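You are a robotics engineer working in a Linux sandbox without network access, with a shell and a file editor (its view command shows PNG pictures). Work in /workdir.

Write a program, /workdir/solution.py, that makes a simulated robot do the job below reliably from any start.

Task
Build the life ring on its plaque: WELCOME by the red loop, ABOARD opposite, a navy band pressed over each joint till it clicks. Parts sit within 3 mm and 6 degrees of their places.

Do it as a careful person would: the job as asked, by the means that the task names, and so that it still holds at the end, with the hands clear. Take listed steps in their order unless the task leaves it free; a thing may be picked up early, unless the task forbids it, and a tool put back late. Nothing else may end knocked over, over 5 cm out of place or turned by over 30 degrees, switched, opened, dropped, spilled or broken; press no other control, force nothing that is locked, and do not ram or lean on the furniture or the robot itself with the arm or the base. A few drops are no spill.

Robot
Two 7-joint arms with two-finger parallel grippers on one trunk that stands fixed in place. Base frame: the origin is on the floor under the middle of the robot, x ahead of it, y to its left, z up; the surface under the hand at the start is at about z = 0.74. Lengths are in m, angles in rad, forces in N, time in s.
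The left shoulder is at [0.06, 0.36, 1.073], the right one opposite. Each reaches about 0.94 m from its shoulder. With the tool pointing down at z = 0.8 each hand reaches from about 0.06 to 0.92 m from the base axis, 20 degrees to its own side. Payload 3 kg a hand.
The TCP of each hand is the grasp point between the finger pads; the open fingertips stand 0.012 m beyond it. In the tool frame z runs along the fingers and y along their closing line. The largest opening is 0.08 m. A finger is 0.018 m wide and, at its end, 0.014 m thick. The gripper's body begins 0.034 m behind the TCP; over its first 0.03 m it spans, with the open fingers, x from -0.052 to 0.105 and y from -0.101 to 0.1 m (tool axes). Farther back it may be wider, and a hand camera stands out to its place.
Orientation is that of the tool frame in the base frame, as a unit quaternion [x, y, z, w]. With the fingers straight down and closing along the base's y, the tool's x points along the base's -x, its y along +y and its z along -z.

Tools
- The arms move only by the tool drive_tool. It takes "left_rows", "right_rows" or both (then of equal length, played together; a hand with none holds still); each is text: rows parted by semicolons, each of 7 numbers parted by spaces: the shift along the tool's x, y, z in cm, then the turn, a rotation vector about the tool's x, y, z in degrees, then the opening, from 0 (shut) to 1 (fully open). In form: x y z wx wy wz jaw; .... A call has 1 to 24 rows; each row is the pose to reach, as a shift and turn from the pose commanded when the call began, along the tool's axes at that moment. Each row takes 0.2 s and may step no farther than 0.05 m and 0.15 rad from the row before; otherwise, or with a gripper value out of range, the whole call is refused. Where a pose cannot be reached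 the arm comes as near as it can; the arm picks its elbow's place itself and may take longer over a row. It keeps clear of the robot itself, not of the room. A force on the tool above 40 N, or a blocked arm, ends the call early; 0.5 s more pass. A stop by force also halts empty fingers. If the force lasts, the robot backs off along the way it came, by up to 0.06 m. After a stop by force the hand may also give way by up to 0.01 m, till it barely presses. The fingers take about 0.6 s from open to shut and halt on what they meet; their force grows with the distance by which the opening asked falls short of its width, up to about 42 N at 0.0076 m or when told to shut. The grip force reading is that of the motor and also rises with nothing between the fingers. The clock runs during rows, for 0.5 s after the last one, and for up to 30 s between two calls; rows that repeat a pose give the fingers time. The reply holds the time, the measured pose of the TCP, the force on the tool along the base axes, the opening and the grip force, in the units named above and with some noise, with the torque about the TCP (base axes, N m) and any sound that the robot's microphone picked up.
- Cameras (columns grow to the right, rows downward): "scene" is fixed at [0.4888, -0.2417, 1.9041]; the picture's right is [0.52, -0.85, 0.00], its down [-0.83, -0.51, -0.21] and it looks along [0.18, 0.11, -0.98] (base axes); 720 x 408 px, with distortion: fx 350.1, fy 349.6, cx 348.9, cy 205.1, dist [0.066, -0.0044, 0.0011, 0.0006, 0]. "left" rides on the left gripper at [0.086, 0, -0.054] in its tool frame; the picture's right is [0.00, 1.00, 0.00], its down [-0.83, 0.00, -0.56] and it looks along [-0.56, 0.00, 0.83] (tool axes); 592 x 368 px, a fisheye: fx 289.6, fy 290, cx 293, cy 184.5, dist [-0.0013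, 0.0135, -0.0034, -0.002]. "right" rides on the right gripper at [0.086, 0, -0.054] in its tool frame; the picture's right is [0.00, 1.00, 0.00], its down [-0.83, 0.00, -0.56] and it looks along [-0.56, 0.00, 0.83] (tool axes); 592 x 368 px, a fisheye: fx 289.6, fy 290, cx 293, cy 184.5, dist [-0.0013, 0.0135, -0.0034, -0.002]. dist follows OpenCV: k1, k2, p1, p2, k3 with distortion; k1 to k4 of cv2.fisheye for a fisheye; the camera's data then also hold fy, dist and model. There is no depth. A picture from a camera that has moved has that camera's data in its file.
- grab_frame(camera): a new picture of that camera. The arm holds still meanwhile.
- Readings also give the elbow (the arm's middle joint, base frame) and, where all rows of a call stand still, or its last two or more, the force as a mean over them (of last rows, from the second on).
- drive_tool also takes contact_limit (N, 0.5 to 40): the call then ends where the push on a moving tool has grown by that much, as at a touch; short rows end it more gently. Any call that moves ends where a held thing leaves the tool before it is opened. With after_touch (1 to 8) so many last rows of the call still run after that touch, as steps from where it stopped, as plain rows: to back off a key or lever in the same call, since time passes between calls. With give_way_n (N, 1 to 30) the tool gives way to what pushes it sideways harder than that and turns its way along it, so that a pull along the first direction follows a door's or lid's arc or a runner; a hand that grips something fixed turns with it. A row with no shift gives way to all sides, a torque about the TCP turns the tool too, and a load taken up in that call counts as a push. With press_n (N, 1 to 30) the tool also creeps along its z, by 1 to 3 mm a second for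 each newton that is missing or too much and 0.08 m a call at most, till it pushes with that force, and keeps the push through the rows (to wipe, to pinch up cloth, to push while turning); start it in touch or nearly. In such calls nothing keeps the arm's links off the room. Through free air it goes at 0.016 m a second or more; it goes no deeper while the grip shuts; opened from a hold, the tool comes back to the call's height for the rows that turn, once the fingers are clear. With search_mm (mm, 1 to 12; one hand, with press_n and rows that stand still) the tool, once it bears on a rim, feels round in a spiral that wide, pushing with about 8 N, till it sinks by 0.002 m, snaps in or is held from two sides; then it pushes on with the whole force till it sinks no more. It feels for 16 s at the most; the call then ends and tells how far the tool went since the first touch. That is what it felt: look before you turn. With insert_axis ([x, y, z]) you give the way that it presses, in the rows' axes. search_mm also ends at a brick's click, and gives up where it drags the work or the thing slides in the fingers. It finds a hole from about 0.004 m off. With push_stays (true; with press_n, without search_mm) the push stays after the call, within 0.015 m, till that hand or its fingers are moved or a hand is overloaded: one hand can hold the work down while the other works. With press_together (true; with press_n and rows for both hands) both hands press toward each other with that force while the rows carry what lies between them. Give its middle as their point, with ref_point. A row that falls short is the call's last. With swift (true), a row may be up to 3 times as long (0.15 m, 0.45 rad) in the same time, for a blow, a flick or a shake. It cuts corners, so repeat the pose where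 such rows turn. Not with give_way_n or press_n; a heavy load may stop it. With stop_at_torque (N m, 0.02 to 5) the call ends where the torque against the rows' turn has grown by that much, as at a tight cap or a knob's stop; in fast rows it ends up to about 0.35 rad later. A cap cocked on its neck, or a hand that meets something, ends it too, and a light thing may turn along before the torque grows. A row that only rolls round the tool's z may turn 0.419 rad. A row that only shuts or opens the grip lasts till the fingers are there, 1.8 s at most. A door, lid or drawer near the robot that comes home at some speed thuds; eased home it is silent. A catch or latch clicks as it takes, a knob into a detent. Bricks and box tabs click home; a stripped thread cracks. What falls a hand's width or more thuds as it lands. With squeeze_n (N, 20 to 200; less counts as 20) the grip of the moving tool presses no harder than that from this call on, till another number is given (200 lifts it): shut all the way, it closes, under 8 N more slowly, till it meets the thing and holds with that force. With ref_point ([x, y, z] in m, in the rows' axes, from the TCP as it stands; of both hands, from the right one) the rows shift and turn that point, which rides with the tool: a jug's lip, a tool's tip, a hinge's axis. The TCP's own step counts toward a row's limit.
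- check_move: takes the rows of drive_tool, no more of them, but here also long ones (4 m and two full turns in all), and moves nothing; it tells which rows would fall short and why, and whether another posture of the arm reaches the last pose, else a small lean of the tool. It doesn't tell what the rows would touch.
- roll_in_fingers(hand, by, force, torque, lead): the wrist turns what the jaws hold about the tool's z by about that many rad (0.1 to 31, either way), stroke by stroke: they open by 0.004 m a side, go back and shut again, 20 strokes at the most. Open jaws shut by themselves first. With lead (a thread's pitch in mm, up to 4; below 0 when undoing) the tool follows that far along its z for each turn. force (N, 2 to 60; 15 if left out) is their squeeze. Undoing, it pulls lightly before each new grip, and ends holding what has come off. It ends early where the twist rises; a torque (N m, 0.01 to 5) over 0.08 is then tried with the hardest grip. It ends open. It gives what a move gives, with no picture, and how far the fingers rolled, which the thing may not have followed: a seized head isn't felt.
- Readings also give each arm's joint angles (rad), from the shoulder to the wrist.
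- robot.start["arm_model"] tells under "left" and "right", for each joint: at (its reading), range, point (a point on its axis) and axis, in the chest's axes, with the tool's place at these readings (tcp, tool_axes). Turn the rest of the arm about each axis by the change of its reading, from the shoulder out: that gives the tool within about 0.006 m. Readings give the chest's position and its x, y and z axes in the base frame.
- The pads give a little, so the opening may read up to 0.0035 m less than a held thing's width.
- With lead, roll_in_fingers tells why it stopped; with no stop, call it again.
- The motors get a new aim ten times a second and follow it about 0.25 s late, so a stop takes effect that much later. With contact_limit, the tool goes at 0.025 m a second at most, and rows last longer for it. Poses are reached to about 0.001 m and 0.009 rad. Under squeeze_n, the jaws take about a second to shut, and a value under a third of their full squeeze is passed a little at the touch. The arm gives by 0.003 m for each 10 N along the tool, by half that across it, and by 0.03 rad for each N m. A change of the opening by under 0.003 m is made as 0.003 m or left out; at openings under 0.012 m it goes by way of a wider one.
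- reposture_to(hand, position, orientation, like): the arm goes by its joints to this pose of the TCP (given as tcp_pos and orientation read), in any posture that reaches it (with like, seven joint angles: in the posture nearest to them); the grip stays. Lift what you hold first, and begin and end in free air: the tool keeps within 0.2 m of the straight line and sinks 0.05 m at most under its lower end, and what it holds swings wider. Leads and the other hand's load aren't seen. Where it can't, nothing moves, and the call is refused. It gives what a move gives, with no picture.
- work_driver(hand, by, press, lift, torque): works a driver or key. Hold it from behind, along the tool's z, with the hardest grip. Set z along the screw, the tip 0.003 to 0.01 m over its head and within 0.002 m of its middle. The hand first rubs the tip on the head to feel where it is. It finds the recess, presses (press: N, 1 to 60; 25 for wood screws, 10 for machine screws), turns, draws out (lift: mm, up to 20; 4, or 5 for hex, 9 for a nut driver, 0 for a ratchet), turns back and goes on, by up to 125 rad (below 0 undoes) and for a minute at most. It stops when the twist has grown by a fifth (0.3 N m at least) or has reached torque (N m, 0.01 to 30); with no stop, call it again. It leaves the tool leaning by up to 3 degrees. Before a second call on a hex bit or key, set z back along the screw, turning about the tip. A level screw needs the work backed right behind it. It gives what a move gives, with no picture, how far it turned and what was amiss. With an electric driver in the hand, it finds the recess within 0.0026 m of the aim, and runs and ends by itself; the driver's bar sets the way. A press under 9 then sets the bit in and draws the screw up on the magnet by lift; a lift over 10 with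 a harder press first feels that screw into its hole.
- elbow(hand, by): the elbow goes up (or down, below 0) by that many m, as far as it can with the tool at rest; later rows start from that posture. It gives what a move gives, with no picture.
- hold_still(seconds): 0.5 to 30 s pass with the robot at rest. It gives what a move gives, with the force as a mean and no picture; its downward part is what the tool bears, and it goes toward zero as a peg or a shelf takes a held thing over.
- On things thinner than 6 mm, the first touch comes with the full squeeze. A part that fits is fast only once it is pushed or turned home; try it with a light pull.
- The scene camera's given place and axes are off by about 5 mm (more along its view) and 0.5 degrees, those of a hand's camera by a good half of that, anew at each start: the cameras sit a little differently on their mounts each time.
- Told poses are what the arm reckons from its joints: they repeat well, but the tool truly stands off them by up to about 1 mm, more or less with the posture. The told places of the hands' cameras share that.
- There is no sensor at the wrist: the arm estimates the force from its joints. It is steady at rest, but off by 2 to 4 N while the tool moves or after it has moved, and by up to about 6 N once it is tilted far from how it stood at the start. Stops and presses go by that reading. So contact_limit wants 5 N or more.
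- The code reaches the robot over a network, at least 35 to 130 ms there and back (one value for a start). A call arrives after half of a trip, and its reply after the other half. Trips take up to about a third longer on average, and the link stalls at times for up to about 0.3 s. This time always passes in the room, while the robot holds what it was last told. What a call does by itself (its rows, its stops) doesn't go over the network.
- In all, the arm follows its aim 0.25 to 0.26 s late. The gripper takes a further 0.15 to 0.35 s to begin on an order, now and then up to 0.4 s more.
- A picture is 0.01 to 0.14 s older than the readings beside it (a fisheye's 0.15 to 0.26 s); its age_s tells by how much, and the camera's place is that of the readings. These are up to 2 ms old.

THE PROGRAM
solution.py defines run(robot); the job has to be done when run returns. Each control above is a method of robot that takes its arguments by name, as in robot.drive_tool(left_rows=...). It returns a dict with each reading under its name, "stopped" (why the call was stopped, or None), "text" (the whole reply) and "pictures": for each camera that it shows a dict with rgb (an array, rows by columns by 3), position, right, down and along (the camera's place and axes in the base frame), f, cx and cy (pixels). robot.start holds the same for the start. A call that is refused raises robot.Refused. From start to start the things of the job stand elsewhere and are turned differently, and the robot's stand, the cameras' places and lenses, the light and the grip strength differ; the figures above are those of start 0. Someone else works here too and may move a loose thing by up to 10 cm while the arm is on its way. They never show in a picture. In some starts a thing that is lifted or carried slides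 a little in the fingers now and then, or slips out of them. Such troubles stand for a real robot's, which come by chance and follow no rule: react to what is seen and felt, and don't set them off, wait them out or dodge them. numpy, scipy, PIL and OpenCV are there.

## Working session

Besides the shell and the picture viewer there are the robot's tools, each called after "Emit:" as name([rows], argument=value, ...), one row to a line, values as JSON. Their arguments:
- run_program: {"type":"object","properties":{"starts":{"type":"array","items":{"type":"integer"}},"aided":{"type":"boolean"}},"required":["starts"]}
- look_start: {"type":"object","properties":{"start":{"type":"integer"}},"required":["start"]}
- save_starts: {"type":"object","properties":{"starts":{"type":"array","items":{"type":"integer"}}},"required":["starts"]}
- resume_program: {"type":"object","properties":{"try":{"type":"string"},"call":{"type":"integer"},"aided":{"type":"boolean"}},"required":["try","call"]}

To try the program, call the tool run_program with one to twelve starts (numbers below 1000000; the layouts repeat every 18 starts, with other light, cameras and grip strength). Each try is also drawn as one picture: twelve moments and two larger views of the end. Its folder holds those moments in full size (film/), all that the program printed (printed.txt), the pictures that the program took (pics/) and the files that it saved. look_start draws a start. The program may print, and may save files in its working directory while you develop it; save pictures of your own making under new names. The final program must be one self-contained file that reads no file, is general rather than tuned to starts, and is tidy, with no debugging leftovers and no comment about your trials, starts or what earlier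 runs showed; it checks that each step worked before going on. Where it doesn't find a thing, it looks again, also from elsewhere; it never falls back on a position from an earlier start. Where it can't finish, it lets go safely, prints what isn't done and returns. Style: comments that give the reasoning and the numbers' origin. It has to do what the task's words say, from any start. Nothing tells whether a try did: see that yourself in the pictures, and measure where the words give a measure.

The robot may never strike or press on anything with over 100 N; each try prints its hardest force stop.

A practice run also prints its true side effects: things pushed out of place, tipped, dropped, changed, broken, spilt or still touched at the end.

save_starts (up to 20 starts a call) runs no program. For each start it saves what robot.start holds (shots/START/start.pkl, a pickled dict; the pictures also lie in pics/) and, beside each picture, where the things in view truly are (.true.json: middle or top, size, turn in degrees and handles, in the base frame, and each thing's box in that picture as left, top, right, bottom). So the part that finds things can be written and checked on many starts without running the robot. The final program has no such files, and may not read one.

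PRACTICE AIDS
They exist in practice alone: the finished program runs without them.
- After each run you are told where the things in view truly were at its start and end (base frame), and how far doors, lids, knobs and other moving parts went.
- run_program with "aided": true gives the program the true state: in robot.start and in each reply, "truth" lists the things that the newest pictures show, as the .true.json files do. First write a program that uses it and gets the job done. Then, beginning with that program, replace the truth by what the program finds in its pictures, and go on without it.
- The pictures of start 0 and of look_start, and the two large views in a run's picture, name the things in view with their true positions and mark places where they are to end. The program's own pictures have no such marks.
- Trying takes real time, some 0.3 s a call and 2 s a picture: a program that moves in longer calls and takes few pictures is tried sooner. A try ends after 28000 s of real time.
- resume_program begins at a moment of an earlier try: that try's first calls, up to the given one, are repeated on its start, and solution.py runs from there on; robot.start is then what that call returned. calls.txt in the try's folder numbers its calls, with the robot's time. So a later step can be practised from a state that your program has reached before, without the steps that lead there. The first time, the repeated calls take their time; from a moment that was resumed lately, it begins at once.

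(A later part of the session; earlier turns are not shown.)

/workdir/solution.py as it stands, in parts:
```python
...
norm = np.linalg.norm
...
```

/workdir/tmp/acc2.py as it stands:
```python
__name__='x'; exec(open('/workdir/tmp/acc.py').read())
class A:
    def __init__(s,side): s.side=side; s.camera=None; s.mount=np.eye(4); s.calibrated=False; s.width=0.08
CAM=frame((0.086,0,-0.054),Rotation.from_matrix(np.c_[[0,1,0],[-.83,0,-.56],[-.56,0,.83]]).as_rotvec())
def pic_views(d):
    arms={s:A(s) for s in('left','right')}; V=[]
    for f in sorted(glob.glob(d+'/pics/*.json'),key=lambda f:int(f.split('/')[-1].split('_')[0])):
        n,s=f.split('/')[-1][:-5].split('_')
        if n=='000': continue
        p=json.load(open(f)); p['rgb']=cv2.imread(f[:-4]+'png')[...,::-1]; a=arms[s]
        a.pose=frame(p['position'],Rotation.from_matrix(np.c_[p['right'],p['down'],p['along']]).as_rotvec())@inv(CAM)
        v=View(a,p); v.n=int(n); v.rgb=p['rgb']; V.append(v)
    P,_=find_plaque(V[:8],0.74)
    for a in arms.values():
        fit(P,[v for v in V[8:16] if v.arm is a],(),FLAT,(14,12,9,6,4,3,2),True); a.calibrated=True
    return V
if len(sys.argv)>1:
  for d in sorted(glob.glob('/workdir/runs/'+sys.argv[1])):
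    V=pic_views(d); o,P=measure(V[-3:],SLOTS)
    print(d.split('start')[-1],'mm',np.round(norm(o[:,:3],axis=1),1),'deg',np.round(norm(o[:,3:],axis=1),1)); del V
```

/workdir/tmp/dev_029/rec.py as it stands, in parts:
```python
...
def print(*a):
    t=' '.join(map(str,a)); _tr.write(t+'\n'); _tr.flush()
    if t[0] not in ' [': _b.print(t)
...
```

Emit:
run_program(starts=[150,151,152,153,154,155,156,157,158,159,160,161])

```text
start 150: the program ran to its end; ended at 542 s after 350 calls; force stops 0; side effects: none; picture: runs/045_start150/film.png
truly, at the start (base frame, m): round plaque middle [0.718, 0.03, 0.753], turned -77.0 degrees; welcome ring quarter middle [0.836, 0.519, 0.763], turned 45.0 degrees; aboard ring quarter middle [0.655, 0.471, 0.763], turned -49.0 degrees; plain ring quarter middle [0.839, -0.407, 0.761], turned 129.0 degrees; plain ring quarter middle [0.629, -0.44, 0.763], turned -94.0 degrees; navy band middle [0.749, 0.261, 0.765], turned -161.0 degrees; navy band middle [0.629, 0.276, 0.761], turned 146.0 degrees; navy band middle [0.706, -0.177, 0.761], turned -173.0 degrees; navy band middle [0.632, -0.183, 0.761], turned -177.0 degrees; life ring parts board middle [0.697, -0.329, 0.744], turned -83.0 degrees; life ring parts board middle [0.73, 0.369, 0.744], turned -89.0 degrees
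truly, at the end (base frame, m): round plaque middle [0.713, 0.028, 0.753], turned -78.0 degrees; welcome ring quarter middle [0.771, 0.041, 0.768], turned -78.0 degrees; aboard ring quarter middle [0.619, 0.007, 0.768], turned 102.0 degrees; plain ring quarter middle [0.677, 0.1, 0.768], turned 13.0 degrees; plain ring quarter middle [0.711, -0.053, 0.768], turned -168.0 degrees; navy band middle [0.622, 0.071, 0.77], turned 102.0 degrees; navy band middle [0.741, 0.097, 0.77], turned -166.0 degrees; navy band middle [0.767, -0.023, 0.77], turned -78.0 degrees; navy band middle [0.647, -0.049, 0.77], turned 12.0 degrees; life ring parts board middle [0.697, -0.33, 0.744], turned -83.0 degrees; life ring parts board middle [0.73, 0.369, 0.744], turned -89.0 degrees
truly, parts that move: left small pail handle turns from 0 (shut) to 266 (open) degrees: -0 at the start, -0 to -0 on the way, -0 at the end
Looking again: the band is not where it was seen.
The life ring is built: all parts were seen in their places, and the bands clicked.

start 151: the program ran to its end; ended at 445 s after 298 calls; force stops 0; side effects: none; picture: runs/045_start151/film.png
truly, at the start (base frame, m): round plaque middle [0.699, 0.006, 0.753], turned -97.0 degrees; welcome ring quarter middle [0.792, 0.416, 0.763], turned -87.0 degrees; aboard ring quarter middle [0.655, 0.456, 0.763], turned 35.0 degrees; plain ring quarter middle [0.854, -0.447, 0.763], turned 81.0 degrees; plain ring quarter middle [0.673, -0.406, 0.763], turned 93.0 degrees; navy band middle [0.794, 0.261, 0.765], turned -132.0 degrees; navy band middle [0.642, 0.247, 0.765], turned -60.0 degrees; navy band middle [0.849, -0.304, 0.765], turned 108.0 degrees; navy band middle [0.715, -0.232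, 0.765], turned -142.0 degrees; life ring parts board middle [0.729, 0.353, 0.744], turned -87.0 degrees; life ring parts board middle [0.754, -0.332, 0.744], turned -97.0 degrees
truly, at the end (base frame, m): round plaque middle [0.695, 0.006, 0.753], turned -96.0 degrees; welcome ring quarter middle [0.755, -0.001, 0.768], turned -97.0 degrees; aboard ring quarter middle [0.6, 0.017, 0.768], turned 84.0 degrees; plain ring quarter middle [0.685, 0.087, 0.768], turned -6.0 degrees; plain ring quarter middle [0.667, -0.07, 0.768], turned 173.0 degrees; navy band middle [0.745, 0.064, 0.77], turned 175.0 degrees; navy band middle [0.623, 0.077, 0.77], turned -97.0 degrees; navy band middle [0.608, -0.046, 0.77], turned 173.0 degrees; navy band middle [0.73, -0.06, 0.77], turned -98.0 degrees; life ring parts board middle [0.729, 0.353, 0.744], turned -87.0 degrees; life ring parts board middle [0.754, -0.332, 0.744], turned -97.0 degrees
The life ring is built: all parts were seen in their places, and the bands clicked.

start 152: the program ran to its end; ended at 414 s after 264 calls; force stops 0; side effects: none; picture: runs/045_start152/film.png
truly, at the start (base frame, m): round plaque middle [0.598, 0.056, 0.753], turned -88.0 degrees; welcome ring quarter middle [0.674, 0.53, 0.763], turned 100.0 degrees; aboard ring quarter middle [0.528, 0.512, 0.763], turned 94.0 degrees; plain ring quarter middle [0.655, -0.417, 0.763], turned 96.0 degrees; plain ring quarter middle [0.535, -0.409, 0.763], turned -69.0 degrees; navy band middle [0.7, 0.377, 0.765], turned -62.0 degrees; navy band middle [0.543, 0.273, 0.765], turned -47.0 degrees; navy band middle [0.737, -0.148, 0.761], turned -48.0 degrees; navy band middle [0.517, -0.172, 0.765], turned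 -138.0 degrees; life ring parts board middle [0.613, -0.283, 0.744], turned -88.0 degrees; life ring parts board middle [0.607, 0.421, 0.744], turned -76.0 degrees; leaflet middle [0.901, 0.127, 0.873], turned -92.0 degrees
truly, at the end (base frame, m): round plaque middle [0.598, 0.056, 0.753], turned -88.0 degrees; welcome ring quarter middle [0.659, 0.058, 0.768], turned -88.0 degrees; aboard ring quarter middle [0.502, 0.052, 0.768], turned 91.0 degrees; plain ring quarter middle [0.578, 0.134, 0.768], turned 2.0 degrees; plain ring quarter middle [0.582, -0.024, 0.768], turned -178.0 degrees; navy band middle [0.64, 0.119, 0.77], turned 2.0 degrees; navy band middle [0.517, 0.114, 0.77], turned 91.0 degrees; navy band middle [0.644, -0.005, 0.77], turned -88.0 degrees; navy band middle [0.52, -0.009, 0.77], turned 2.0 degrees; life ring parts board middle [0.613, -0.283, 0.744], turned -88.0 degrees; life ring parts board middle [0.607, 0.421, 0.744], turned -76.0 degrees; shredded paper tuft middle [0.328, -0.716, 0.983], turned -60.0 degrees
The life ring is built: all parts were seen in their places, and the bands clicked.

start 153: the program ran to its end; ended at 610 s after 373 calls; force stops 0; side effects: none; picture: runs/045_start153/film.png
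truly, at the start (base frame, m): round plaque middle [0.738, 0.007, 0.753], turned 92.0 degrees; welcome ring quarter middle [0.844, 0.44, 0.763], turned -69.0 degrees; aboard ring quarter middle [0.68, 0.441, 0.763], turned 68.0 degrees; plain ring quarter middle [0.81, -0.434, 0.763], turned 140.0 degrees; plain ring quarter middle [0.68, -0.449, 0.763], turned 92.0 degrees; navy band middle [0.895, 0.32, 0.765], turned 99.0 degrees; navy band middle [0.762, 0.325, 0.765], turned -137.0 degrees; navy band middle [0.847, -0.271, 0.761], turned 142.0 degrees; navy band middle [0.662, -0.247, 0.765], turned -124.0 degrees; life ring parts board middle [0.769, 0.367, 0.744], turned -68.0 degrees; life ring parts board middle [0.729, -0.315, 0.744], turned -91.0 degrees
truly, at the end (base frame, m): round plaque middle [0.732, 0.009, 0.753], turned 93.0 degrees; welcome ring quarter middle [0.671, 0.006, 0.768], turned 93.0 degrees; aboard ring quarter middle [0.828, 0.014, 0.768], turned -87.0 degrees; plain ring quarter middle [0.745, 0.089, 0.768], turned 3.0 degrees; plain ring quarter middle [0.754, -0.068, 0.768], turned -178.0 degrees; navy band middle [0.684, 0.069, 0.77], turned -87.0 degrees; navy band middle [0.807, 0.076, 0.77], turned -177.0 degrees; navy band middle [0.692, -0.054, 0.77], turned 2.0 degrees; navy band middle [0.815, -0.048, 0.77], turned -87.0 degrees; life ring parts board middle [0.729, -0.315, 0.744], turned -91.0 degrees
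The life ring is built: all parts were seen in their places, and the bands clicked.

start 154: the program ran to its end; ended at 859 s after 551 calls; force stops 0; side effects: none; picture: runs/045_start154/film.png
truly, at the start (base frame, m): round plaque middle [0.668, -0.031, 0.753], turned 94.0 degrees; welcome ring quarter middle [0.799, 0.359, 0.762], turned 30.0 degrees; aboard ring quarter middle [0.557, 0.395, 0.763], turned 3.0 degrees; plain ring quarter middle [0.775, -0.452, 0.763], turned -151.0 degrees; plain ring quarter middle [0.596, -0.396, 0.763], turned -155.0 degrees; navy band middle [0.758, 0.168, 0.761], turned -79.0 degrees; navy band middle [0.594, 0.296, 0.765], turned 86.0 degrees; navy band middle [0.808, -0.315, 0.761], turned -22.0 degrees; navy band middle [0.673, -0.236, 0.765], turned 86.0 degrees; life ring parts board middle [0.691, -0.36, 0.744], turned -93.0 degrees; life ring parts board middle [0.665, 0.326, 0.744], turned -97.0 degrees
truly, at the end (base frame, m): round plaque middle [0.663, -0.028, 0.753], turned 88.0 degrees; welcome ring quarter middle [0.603, -0.026, 0.768], turned 88.0 degrees; aboard ring quarter middle [0.759, -0.031, 0.768], turned -92.0 degrees; plain ring quarter middle [0.684, 0.05, 0.768], turned -1.0 degrees; plain ring quarter middle [0.679, -0.108, 0.768], turned 178.0 degrees; navy band middle [0.617, -0.089, 0.77], turned 178.0 degrees; navy band middle [0.621, 0.035, 0.77], turned -93.0 degrees; navy band middle [0.745, 0.032, 0.77], turned 179.0 degrees; navy band middle [0.741, -0.092, 0.77], turned 87.0 degrees; life ring parts board middle [0.665, 0.326, 0.744], turned -97.0 degrees; life ring parts board middle [0.691, -0.36, 0.744], turned -93.0 degrees
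Looking again: something slipped from the left hand.
Looking again: something slipped from the left hand.
Looking again: something slipped from the left hand.
Looking again: something slipped from the right hand.
Looking again: something slipped from the left hand.
The life ring is built: all parts were seen in their places, and the bands clicked.

start 155: the program ran to its end; ended at 517 s after 327 calls; force stops 0; side effects: none; picture: runs/045_start155/film.png
truly, at the start (base frame, m): round plaque middle [0.608, 0.043, 0.753], turned 98.0 degrees; welcome ring quarter middle [0.826, 0.5, 0.762], turned -161.0 degrees; aboard ring quarter middle [0.611, 0.339, 0.763], turned -3.0 degrees; plain ring quarter middle [0.818, -0.339, 0.763], turned -86.0 degrees; plain ring quarter middle [0.676, -0.35, 0.763], turned 16.0 degrees; navy band middle [0.787, 0.332, 0.765], turned -50.0 degrees; navy band middle [0.664, 0.25, 0.765], turned 63.0 degrees; navy band middle [0.766, -0.187, 0.765], turned -3.0 degrees; navy band middle [0.626, -0.218, 0.761], turned 9.0 degrees; life ring parts board middle [0.696, 0.385, 0.744], turned -91.0 degrees; life ring parts board middle [0.749, -0.283, 0.744], turned -86.0 degrees
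truly, at the end (base frame, m): round plaque middle [0.605, 0.039, 0.753], turned 101.0 degrees; welcome ring quarter middle [0.545, 0.029, 0.768], turned 101.0 degrees; aboard ring quarter middle [0.7, 0.058, 0.768], turned -80.0 degrees; plain ring quarter middle [0.608, 0.12, 0.768], turned 11.0 degrees; plain ring quarter middle [0.637, -0.034, 0.768], turned -169.0 degrees; navy band middle [0.55, 0.093, 0.77], turned 101.0 degrees; navy band middle [0.672, 0.115, 0.77], turned 11.0 degrees; navy band middle [0.694, -0.006, 0.77], turned 100.0 degrees; navy band middle [0.573, -0.029, 0.77], turned -170.0 degrees; life ring parts board middle [0.696, 0.385, 0.744], turned -91.0 degrees; life ring parts board middle [0.749, -0.283, 0.744], turned -86.0 degrees; left small pail handle middle [0.447, -0.758, 0.929], turned to -0.0 degrees (shut 0.0, open 266.0)
truly, parts that move: left small pail handle turns from 0 (shut) to 266 (open) degrees: -0 at the start, -0 to -0 on the way, -0 at the end
Looking again: the band is not where it was seen.
The life ring is built: all parts were seen in their places, and the bands clicked.

start 156: the program ran to its end; ended at 724 s after 439 calls; force stops 0; side effects: none; picture: runs/045_start156/film.png
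truly, at the start (base frame, m): round plaque middle [0.691, 0.043, 0.753], turned -87.0 degrees; welcome ring quarter middle [0.826, 0.495, 0.763], turned 173.0 degrees; aboard ring quarter middle [0.709, 0.428, 0.763], turned 171.0 degrees; plain ring quarter middle [0.789, -0.405, 0.763], turned 46.0 degrees; plain ring quarter middle [0.629, -0.332, 0.763], turned 62.0 degrees; navy band middle [0.765, 0.251, 0.761], turned 63.0 degrees; navy band middle [0.635, 0.325, 0.765], turned 17.0 degrees; navy band middle [0.822, -0.147, 0.765], turned -167.0 degrees; navy band middle [0.603, -0.162, 0.761], turned -34.0 degrees; life ring parts board middle [0.715, -0.275, 0.744], turned -90.0 degrees; life ring parts board middle [0.7, 0.414, 0.744], turned -104.0 degrees
truly, at the end (base frame, m): round plaque middle [0.687, 0.043, 0.753], turned -87.0 degrees; welcome ring quarter middle [0.746, 0.047, 0.768], turned -87.0 degrees; aboard ring quarter middle [0.591, 0.037, 0.768], turned 93.0 degrees; plain ring quarter middle [0.664, 0.12, 0.768], turned 4.0 degrees; plain ring quarter middle [0.672, -0.037, 0.768], turned -177.0 degrees; navy band middle [0.604, 0.1, 0.77], turned -87.0 degrees; navy band middle [0.727, 0.107, 0.77], turned 4.0 degrees; navy band middle [0.733, -0.016, 0.77], turned 92.0 degrees; navy band middle [0.61, -0.022, 0.77], turned -177.0 degrees; shredded paper tuft middle [0.428, -0.716, 0.983], turned -60.0 degrees; life ring parts board middle [0.7, 0.414, 0.744], turned -104.0 degrees; life ring parts board middle [0.715, -0.275, 0.744], turned -90.0 degrees; left small pail handle middle [0.447, -0.758, 0.929], turned to -0.0 degrees (shut 0.0, open 266.0)
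truly, parts that move: left small pail handle turns from 0 (shut) to 266 (open) degrees: -0 at the start, -0 to -0 on the way, -0 at the end
Looking again: the ABOARD quarter has left the fingers.
Looking again: something slipped from the right hand.
Looking again: something slipped from the right hand.
The life ring is built: all parts were seen in their places, and the bands clicked.

start 157: the program ran to its end; ended at 603 s after 388 calls; force stops 0; side effects: none; picture: runs/045_start157/film.png
truly, at the start (base frame, m): round plaque middle [0.743, 0.056, 0.753], turned -95.0 degrees; welcome ring quarter middle [0.88, 0.55, 0.763], turned -68.0 degrees; aboard ring quarter middle [0.715, 0.477, 0.763], turned -32.0 degrees; plain ring quarter middle [0.881, -0.348, 0.763], turned -124.0 degrees; plain ring quarter middle [0.686, -0.435, 0.763], turned 72.0 degrees; navy band middle [0.818, 0.264, 0.765], turned -22.0 degrees; navy band middle [0.653, 0.362, 0.761], turned -28.0 degrees; navy band middle [0.805, -0.22, 0.765], turned -12.0 degrees; navy band middle [0.692, -0.151, 0.765], turned -1.0 degrees; life ring parts board middle [0.782, 0.413, 0.744], turned -93.0 degrees; life ring parts board middle [0.784, -0.29, 0.744], turned -91.0 degrees
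truly, at the end (base frame, m): round plaque middle [0.739, 0.053, 0.753], turned -91.0 degrees; welcome ring quarter middle [0.798, 0.051, 0.768], turned -91.0 degrees; aboard ring quarter middle [0.642, 0.055, 0.768], turned 89.0 degrees; plain ring quarter middle [0.721, 0.132, 0.768], turned -1.0 degrees; plain ring quarter middle [0.719, -0.026, 0.768], turned 179.0 degrees; navy band middle [0.659, 0.116, 0.77], turned -90.0 degrees; navy band middle [0.782, 0.114, 0.77], turned -1.0 degrees; navy band middle [0.657, -0.008, 0.77], turned 178.0 degrees; navy band middle [0.781, -0.01, 0.77], turned 89.0 degrees; shredded paper tuft middle [0.478, -0.716, 0.983], turned -60.0 degrees; left small pail handle middle [0.497, -0.758, 0.929], turned to -0.0 degrees (shut 0.0, open 266.0)
truly, parts that move: left small pail handle turns from 0 (shut) to 266 (open) degrees: -0 at the start, -0 to -0 on the way, -0 at the end
The life ring is built: all parts were seen in their places, and the bands clicked.

start 158: the program ran to its end; ended at 685 s after 422 calls; force stops 0; side effects: none; picture: runs/045_start158/film.png
truly, at the start (base frame, m): round plaque middle [0.666, -0.049, 0.753], turned -90.0 degrees; welcome ring quarter middle [0.754, 0.441, 0.763], turned 86.0 degrees; aboard ring quarter middle [0.61, 0.46, 0.763], turned -15.0 degrees; plain ring quarter middle [0.764, -0.463, 0.763], turned -107.0 degrees; plain ring quarter middle [0.607, -0.401, 0.763], turned -37.0 degrees; navy band middle [0.763, 0.24, 0.765], turned -86.0 degrees; navy band middle [0.558, 0.156, 0.761], turned 137.0 degrees; navy band middle [0.793, -0.308, 0.765], turned 143.0 degrees; navy band middle [0.637, -0.232, 0.765], turned 106.0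 degrees; life ring parts board middle [0.672, 0.31, 0.744], turned -90.0 degrees; life ring parts board middle [0.682, -0.387, 0.744], turned -98.0 degrees; leaflet middle [0.958, -0.04, 0.873], turned -91.0 degrees
truly, at the end (base frame, m): round plaque middle [0.661, -0.047, 0.753], turned -92.0 degrees; welcome ring quarter middle [0.721, -0.048, 0.768], turned -92.0 degrees; aboard ring quarter middle [0.565, -0.045, 0.768], turned 88.0 degrees; plain ring quarter middle [0.645, 0.032, 0.768], turned -1.0 degrees; plain ring quarter middle [0.64, -0.125, 0.768], turned 178.0 degrees; navy band middle [0.707, 0.014, 0.77], turned 179.0 degrees; navy band middle [0.584, 0.017, 0.77], turned 88.0 degrees; navy band middle [0.579, -0.106, 0.77], turned -2.0 degrees; navy band middle [0.702, -0.109, 0.77], turned 87.0 degrees; life ring parts board middle [0.672, 0.31, 0.744], turned -90.0 degrees; life ring parts board middle [0.682, -0.387, 0.744], turned -98.0 degrees
Looking again: something slipped from the left hand.
Looking again: something slipped from the left hand.
Looking again: the ABOARD quarter is not where it was seen.
The life ring is built: all parts were seen in their places, and the bands clicked.

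start 159: the program ran to its end; ended at 589 s after 377 calls; force stops 0; side effects: none; picture: runs/045_start159/film.png
truly, at the start (base frame, m): round plaque middle [0.733, 0.052, 0.753], turned -96.0 degrees; welcome ring quarter middle [0.822, 0.504, 0.763], turned -1.0 degrees; aboard ring quarter middle [0.652, 0.5, 0.763], turned 115.0 degrees; plain ring quarter middle [0.904, -0.327, 0.763], turned -174.0 degrees; plain ring quarter middle [0.75, -0.325, 0.763], turned -93.0 degrees; navy band middle [0.83, 0.305, 0.765], turned -38.0 degrees; navy band middle [0.695, 0.277, 0.765], turned 99.0 degrees; navy band middle [0.841, -0.171, 0.765], turned -114.0 degrees; navy band middle [0.711, -0.171, 0.765], turned -55.0 degrees; life ring parts board middle [0.803, -0.268, 0.744], turned -93.0 degrees; life ring parts board middle [0.726, 0.409, 0.744], turned -70.0 degrees
truly, at the end (base frame, m): round plaque middle [0.729, 0.05, 0.753], turned -91.0 degrees; welcome ring quarter middle [0.789, 0.048, 0.768], turned -91.0 degrees; aboard ring quarter middle [0.633, 0.052, 0.768], turned 89.0 degrees; plain ring quarter middle [0.712, 0.129, 0.768], turned -1.0 degrees; plain ring quarter middle [0.709, -0.028, 0.768], turned 178.0 degrees; navy band middle [0.65, 0.114, 0.77], turned -91.0 degrees; navy band middle [0.773, 0.111, 0.77], turned -1.0 degrees; navy band middle [0.648, -0.009, 0.77], turned 177.0 degrees; navy band middle [0.771, -0.013, 0.77], turned -91.0 degrees; shredded paper tuft middle [0.478, -0.716, 0.983], turned -60.0 degrees; life ring parts board middle [0.726, 0.409, 0.744], turned -70.0 degrees; left small pail handle middle [0.497, -0.758, 0.929], turned to -0.0 degrees (shut 0.0, open 266.0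)
truly, parts that move: left small pail handle turns from 0 (shut) to 266 (open) degrees: -0 at the start, -0 to -0 on the way, -0 at the end
Looking again: something slipped from the left hand.
The life ring is built: all parts were seen in their places, and the bands clicked.

start 160: the program ran to its end; ended at 686 s after 441 calls; force stops 0; side effects: none; picture: runs/045_start160/film.png
truly, at the start (base frame, m): round plaque middle [0.663, -0.033, 0.753], turned 85.0 degrees; welcome ring quarter middle [0.814, 0.41, 0.763], turned -165.0 degrees; aboard ring quarter middle [0.634, 0.424, 0.763], turned 177.0 degrees; plain ring quarter middle [0.674, -0.348, 0.763], turned -179.0 degrees; plain ring quarter middle [0.604, -0.466, 0.763], turned 3.0 degrees; navy band middle [0.833, 0.256, 0.765], turned 97.0 degrees; navy band middle [0.695, 0.234, 0.765], turned -48.0 degrees; navy band middle [0.841, -0.294, 0.765], turned -99.0 degrees; navy band middle [0.62, -0.258, 0.765], turned -155.0 degrees; life ring parts board middle [0.726, -0.361, 0.744], turned -90.0 degrees; life ring parts board middle [0.718, 0.336, 0.744], turned -82.0 degrees
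truly, at the end (base frame, m): round plaque middle [0.66, -0.03, 0.753], turned 85.0 degrees; welcome ring quarter middle [0.6, -0.024, 0.768], turned 84.0 degrees; aboard ring quarter middle [0.756, -0.039, 0.768], turned -95.0 degrees; plain ring quarter middle [0.685, 0.047, 0.768], turned -5.0 degrees; plain ring quarter middle [0.67, -0.11, 0.768], turned 175.0 degrees; navy band middle [0.622, 0.036, 0.77], turned -95.0 degrees; navy band middle [0.745, 0.025, 0.77], turned -5.0 degrees; navy band middle [0.61, -0.088, 0.77], turned -6.0 degrees; navy band middle [0.734, -0.099, 0.77], turned -96.0 degrees; life ring parts board middle [0.718, 0.336, 0.744], turned -82.0 degrees; life ring parts board middle [0.726, -0.361, 0.744], turned -90.0 degrees
Looking again: something slipped from the left hand.
Looking again: something slipped from the right hand.
Looking again: the plain quarter has left the fingers.
The life ring is built: all parts were seen in their places, and the bands clicked.

start 161: the program ran to its end; ended at 982 s after 620 calls; force stops 0; side effects: none; picture: runs/045_start161/film.png
truly, at the start (base frame, m): round plaque middle [0.746, -0.06, 0.753], turned -88.0 degrees; welcome ring quarter middle [0.865, 0.424, 0.762], turned -136.0 degrees; aboard ring quarter middle [0.683, 0.393, 0.763], turned 56.0 degrees; plain ring quarter middle [0.864, -0.494, 0.763], turned -156.0 degrees; plain ring quarter middle [0.686, -0.503, 0.763], turned -96.0 degrees; navy band middle [0.83, 0.178, 0.761], turned -84.0 degrees; navy band middle [0.638, 0.184, 0.753], turned -80.0 degrees; navy band middle [0.892, -0.267, 0.765], turned -52.0 degrees; navy band middle [0.704, -0.268, 0.761], turned -56.0 degrees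; life ring parts board middle [0.752, 0.325, 0.744], turned -80.0 degrees; life ring parts board middle [0.795, -0.375, 0.744], turned -96.0 degrees
truly, at the end (base frame, m): round plaque middle [0.742, -0.055, 0.753], turned -86.0 degrees; welcome ring quarter middle [0.802, -0.05, 0.768], turned -87.0 degrees; aboard ring quarter middle [0.645, -0.061, 0.768], turned 93.0 degrees; plain ring quarter middle [0.718, 0.022, 0.768], turned 5.0 degrees; plain ring quarter middle [0.728, -0.135, 0.768], turned -177.0 degrees; navy band middle [0.781, 0.01, 0.77], turned -175.0 degrees; navy band middle [0.658, 0.001, 0.77], turned -87.0 degrees; navy band middle [0.665, -0.122, 0.77], turned 4.0 degrees; navy band middle [0.788, -0.113, 0.77], turned 93.0 degrees; life ring parts board middle [0.752, 0.325, 0.744], turned -80.0 degrees
truly, parts that move: left small pail handle turns from 0 (shut) to 266 (open) degrees: -0 at the start, -0 to -0 on the way, -0 at the end
Looking again: something slipped from the left hand.
Looking again: something slipped from the left hand.
Looking again: the WELCOME quarter is not where it was seen.
Looking again: something slipped from the right hand.
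Looking again: something slipped from the right hand.
The life ring is built: all parts were seen in their places, and the bands clicked.
```

```bash
cd /workdir; cmp solution.py tmp/solution_045.py && cmp solution.py runs/045_start161/solution.py && echo "same file as tried"; cat tmp/acc3.py; head -c 600 tmp/truth41.py; cat > tmp/acc45.py <<'E'
import numpy as np
T={150:"713 28 -78;771 41 -78;619 7 102;677 100 13;711 -53 -168;622 71 102;741 97 -166;767 -23 -78;647 -49 12",
151:"695 6 -96;755 -1 -97;600 17 84;685 87 -6;667 -70 173;745 64 175;623 77 -97;608 -46 173;730 -60 -98",
152:"598 56 -88;659 58 -88;502 52 91;578 134 2;582 -24 -178;640 119 2;517 114 91;644 -5 -88;520 -9 2",
153:"732 9 93;671 6 93;828 14 -87;745 89 3;754 -68 -178;684 69 -87;807 76 -177;692 -54 2;815 -48 -87",
154:"663 -28 88;603 -26 88;759 -31 -92;684 50 -1;679 -108 178;617 -89 178;621 35 -93;745 32 179;741 -92 87",
155:"605 39 101;545 29 101;700 58 -80;608 120 11;637 -34 -169;550 93 101;672 115 11;694 -6 100;573 -29 -170",
156:"687 43 -87;746 47 -87;591 37 93;664 120 4;672 -37 -177;604 100 -87;727 107 4;733 -16 92;610 -22 -177",
157:"739 53 -91;798 51 -91;642 55 89;721 132 -1;719 -26 179;659 116 -90;782 114 -1;657 -8 178;781 -10 89",
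158:"661 -47 -92;721 -48 -92;565 -45 88;645 32 -1;640 -125 178;707 14 179;584 17 88;579 -106 -2;702 -109 87",
159:"729 50 -91;789 48 -91;633 52 89;712 129 -1;709 -28 178;650 114 -91;773 111 -1;648 -9 177;771 -13 -91",
160:"660 -30 85;600 -24 84;756 -39 -95;685 47 -5;670 -110 175;622 36 -95;745 25 -5;610 -88 -6;734 -99 -96",
161:"742 -55 -86;802 -50 -87;645 -61 93;718 22 5;728 -135 -177;781 10 -175;658 1 -87;665 -122 4;788 -113 93"}
u=lambda d:np.array([np.cos(np.radians(d)),np.sin(np.radians(d))]); w=lambda a,p:(a+p/2)%p-p/2
for s,t in T.items():
    X=np.array([r.split() for r in t.split(';')],float); a=X[0,2]+90; c=X[0,:2]-18.5*u(a); mm=[];dg=[]
    for i,x in enumerate(X[1:]):
        opts,R=([(0,),(180,),(90,270),(90,270)][i],78.6) if i<4 else ((45,135,225,315),88)
        k=min(opts,key=lambda k:np.linalg.norm(c+R*u(a+k)-x[:2])); mm.append(np.linalg.norm(c+R*u(a+k)-x[:2]))
        dg.append(abs(w(x[2]+90-a-k,360) if i<4 else w(x[2]+45-a-k,180)))
    print(s,'mm',np.round(mm,1),'deg',np.round(dg))
E
echo; python3 tmp/acc45.py; python3 - <<'E'
import cv2,glob,numpy as np
ims=[]
for s in range(150,162):
    f=sorted(glob.glob('/workdir/runs/045_start%d/pics/*.png'%s),key=lambda f:int(f.split('/')[-1].split('_')[0]))[-2]
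    im=np.ascontiguousarray(cv2.imread(f)[::-1,::-1][:,96:496]); cv2.putText(im,str(s),(5,360),0,.8,(0,255,255),2); ims.append(im)
cv2.imwrite('/workdir/tmp/a.png',np.vstack([np.hstack(ims[i:i+4]) for i in (0,4,8)]))
E
```

```text
same file as tried
import sys; ks=[int(a) for a in sys.argv[1:]]; sys.argv[1:]=[]; sys.path.insert(0,'/workdir/tmp')
exec(open('/workdir/tmp/acc2.py').read())
from truth41 import T as TT
for k in ks:
    V=pic_views(glob.glob('/workdir/runs/04[01]_start%d'%k)[0]); t=TT[k][0]
    P0=Thing('plaque',PLAQUE,frame((t[0]*MM,t[1]*MM,0.754),(0,0,(t[2]+90)*DEG))@shift(-0.0185))
    find_plaque_=find_plaque; find_plaque=lambda *a,**kw:(P0,1)
    o,P=measure(V[-3:],SLOTS); find_plaque=find_plaque_
    print(k,'mm',np.round(norm(o[:,:3],axis=1),1),'deg',np.round(norm(o[:,3:],axis=1).max(),1),flush=True); del V
import numpy as np
T={113:"643 56 -87 703 58 -87 547 52 93 621 133 3 628 -23 -178 683 120 -177 561 115 93 690 -4 -87 566 -8 3",
126:"705 -32 90 645 -32 90 801 -32 -90 723 47 0 723 -111 180 661 29 -90 785 30 179 661 -94 0 785 -94 91",
127:"778 -29 -95 838 -34 -95 683 -20 86 766 51 -4 753 -105 174 704 40 -95 826 30 -5 694 -83 -5 816 -94 -95",
128:"598 66 -87 659 70 -87 502 62 93 576 144 2 584 -13 -178 514 124 -87 638 130 3 522 1 2 646 7 -87",
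129:"660 -25 88 600 -23 88 756 -29 -92 681 53 -2 675 -104 177 619 38 88 743 34 178 614 -85 177 737 -90 88",
130:"747 -40 -91 807 -41 -91 652 -39 89 729 39 
150 mm [0.9 1.3 1.9 0.4 1.4 2.1 1.9 0.6] deg [0. 0. 1. 0. 0. 2. 0. 0.]
151 mm [0.8 1.8 0.9 1.4 0.7 1.9 1.5 2. ] deg [1. 0. 0. 1. 1. 1. 1. 2.]
152 mm [0.9 1.2 1.2 0.8 0.9 2.3 0.4 0.5] deg [0. 1. 0. 0. 0. 1. 0. 0.]
153 mm [1.  1.  1.5 0.8 1.1 2.4 1.5 1.3] deg [0. 0. 0. 1. 0. 0. 1. 0.]
154 mm [0.1 1.1 0.2 0.8 0.4 0.9 1.1 1.1] deg [0. 0. 1. 0. 0. 1. 1. 1.]
155 mm [1.8 0.6 0.4 1.3 1.3 0.6 2.2 1.7] deg [0. 1. 0. 0. 0. 0. 1. 1.]
156 mm [1.3 1.3 0.7 0.8 1.3 0.6 1.3 1.4] deg [0. 0. 1. 0. 0. 1. 1. 0.]
157 mm [1.4 0.3 0.9 0.7 0.7 1.9 0.3 0.6] deg [0. 0. 0. 0. 1. 0. 1. 0.]
158 mm [1.1 1.7 0.3 0.2 0.4 1.8 0.9 1.8] deg [0. 0. 1. 0. 1. 0. 0. 1.]
159 mm [1.  1.1 0.2 0.3 0.7 0.9 2.  0.6] deg [0. 0. 0. 1. 0. 0. 2. 0.]
160 mm [0.8 0.9 0.4 1.6 0.2 0.8 1.  1. ] deg [1. 0. 0. 0. 0. 0. 1. 1.]
161 mm [0.8 0.8 0.1 1.1 0.3 1.  1.1 2.2] deg [1. 1. 1. 1. 1. 1. 0. 1.]
```

View /workdir/tmp/a.png

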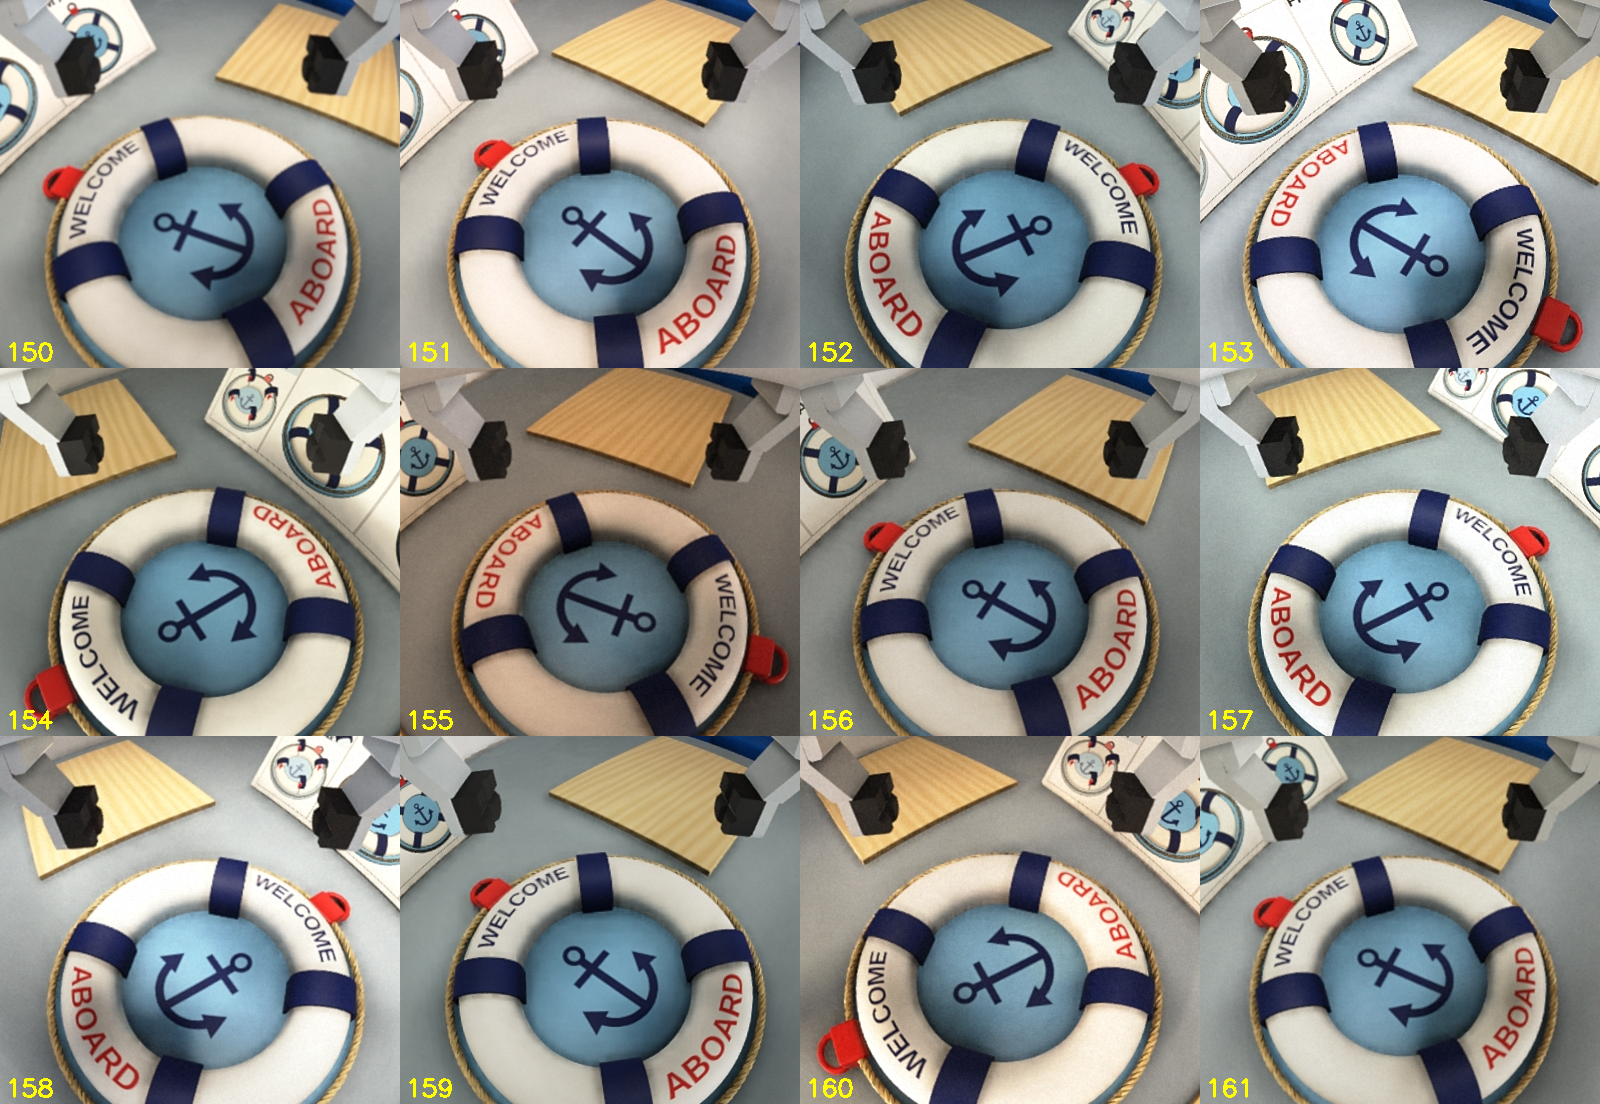

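```bash
cd /workdir; grep -nE "open\(|pickle|truth|_resume|_Rec|imwrite|TODO|debug|start [0-9]|trial" solution.py; grep -nE "^(import|from) |^def run" solution.py; cmp solution.py runs/045_start150/solution.py && echo "final = tried file"; cp solution.py tmp/last_good_final.py
```

```text
1077:    The shut fingertips fit in a circle of 17 mm radius; they start 4 mm off."""
16:import collections
17:import contextlib
18:import functools
19:import itertools
21:import cv2
22:import numpy as np
23:from scipy.ndimage import gaussian_filter1d
24:from scipy.spatial import cKDTree
25:from scipy.spatial.transform import Rotation
1971:def run(robot):
final = tried file
```

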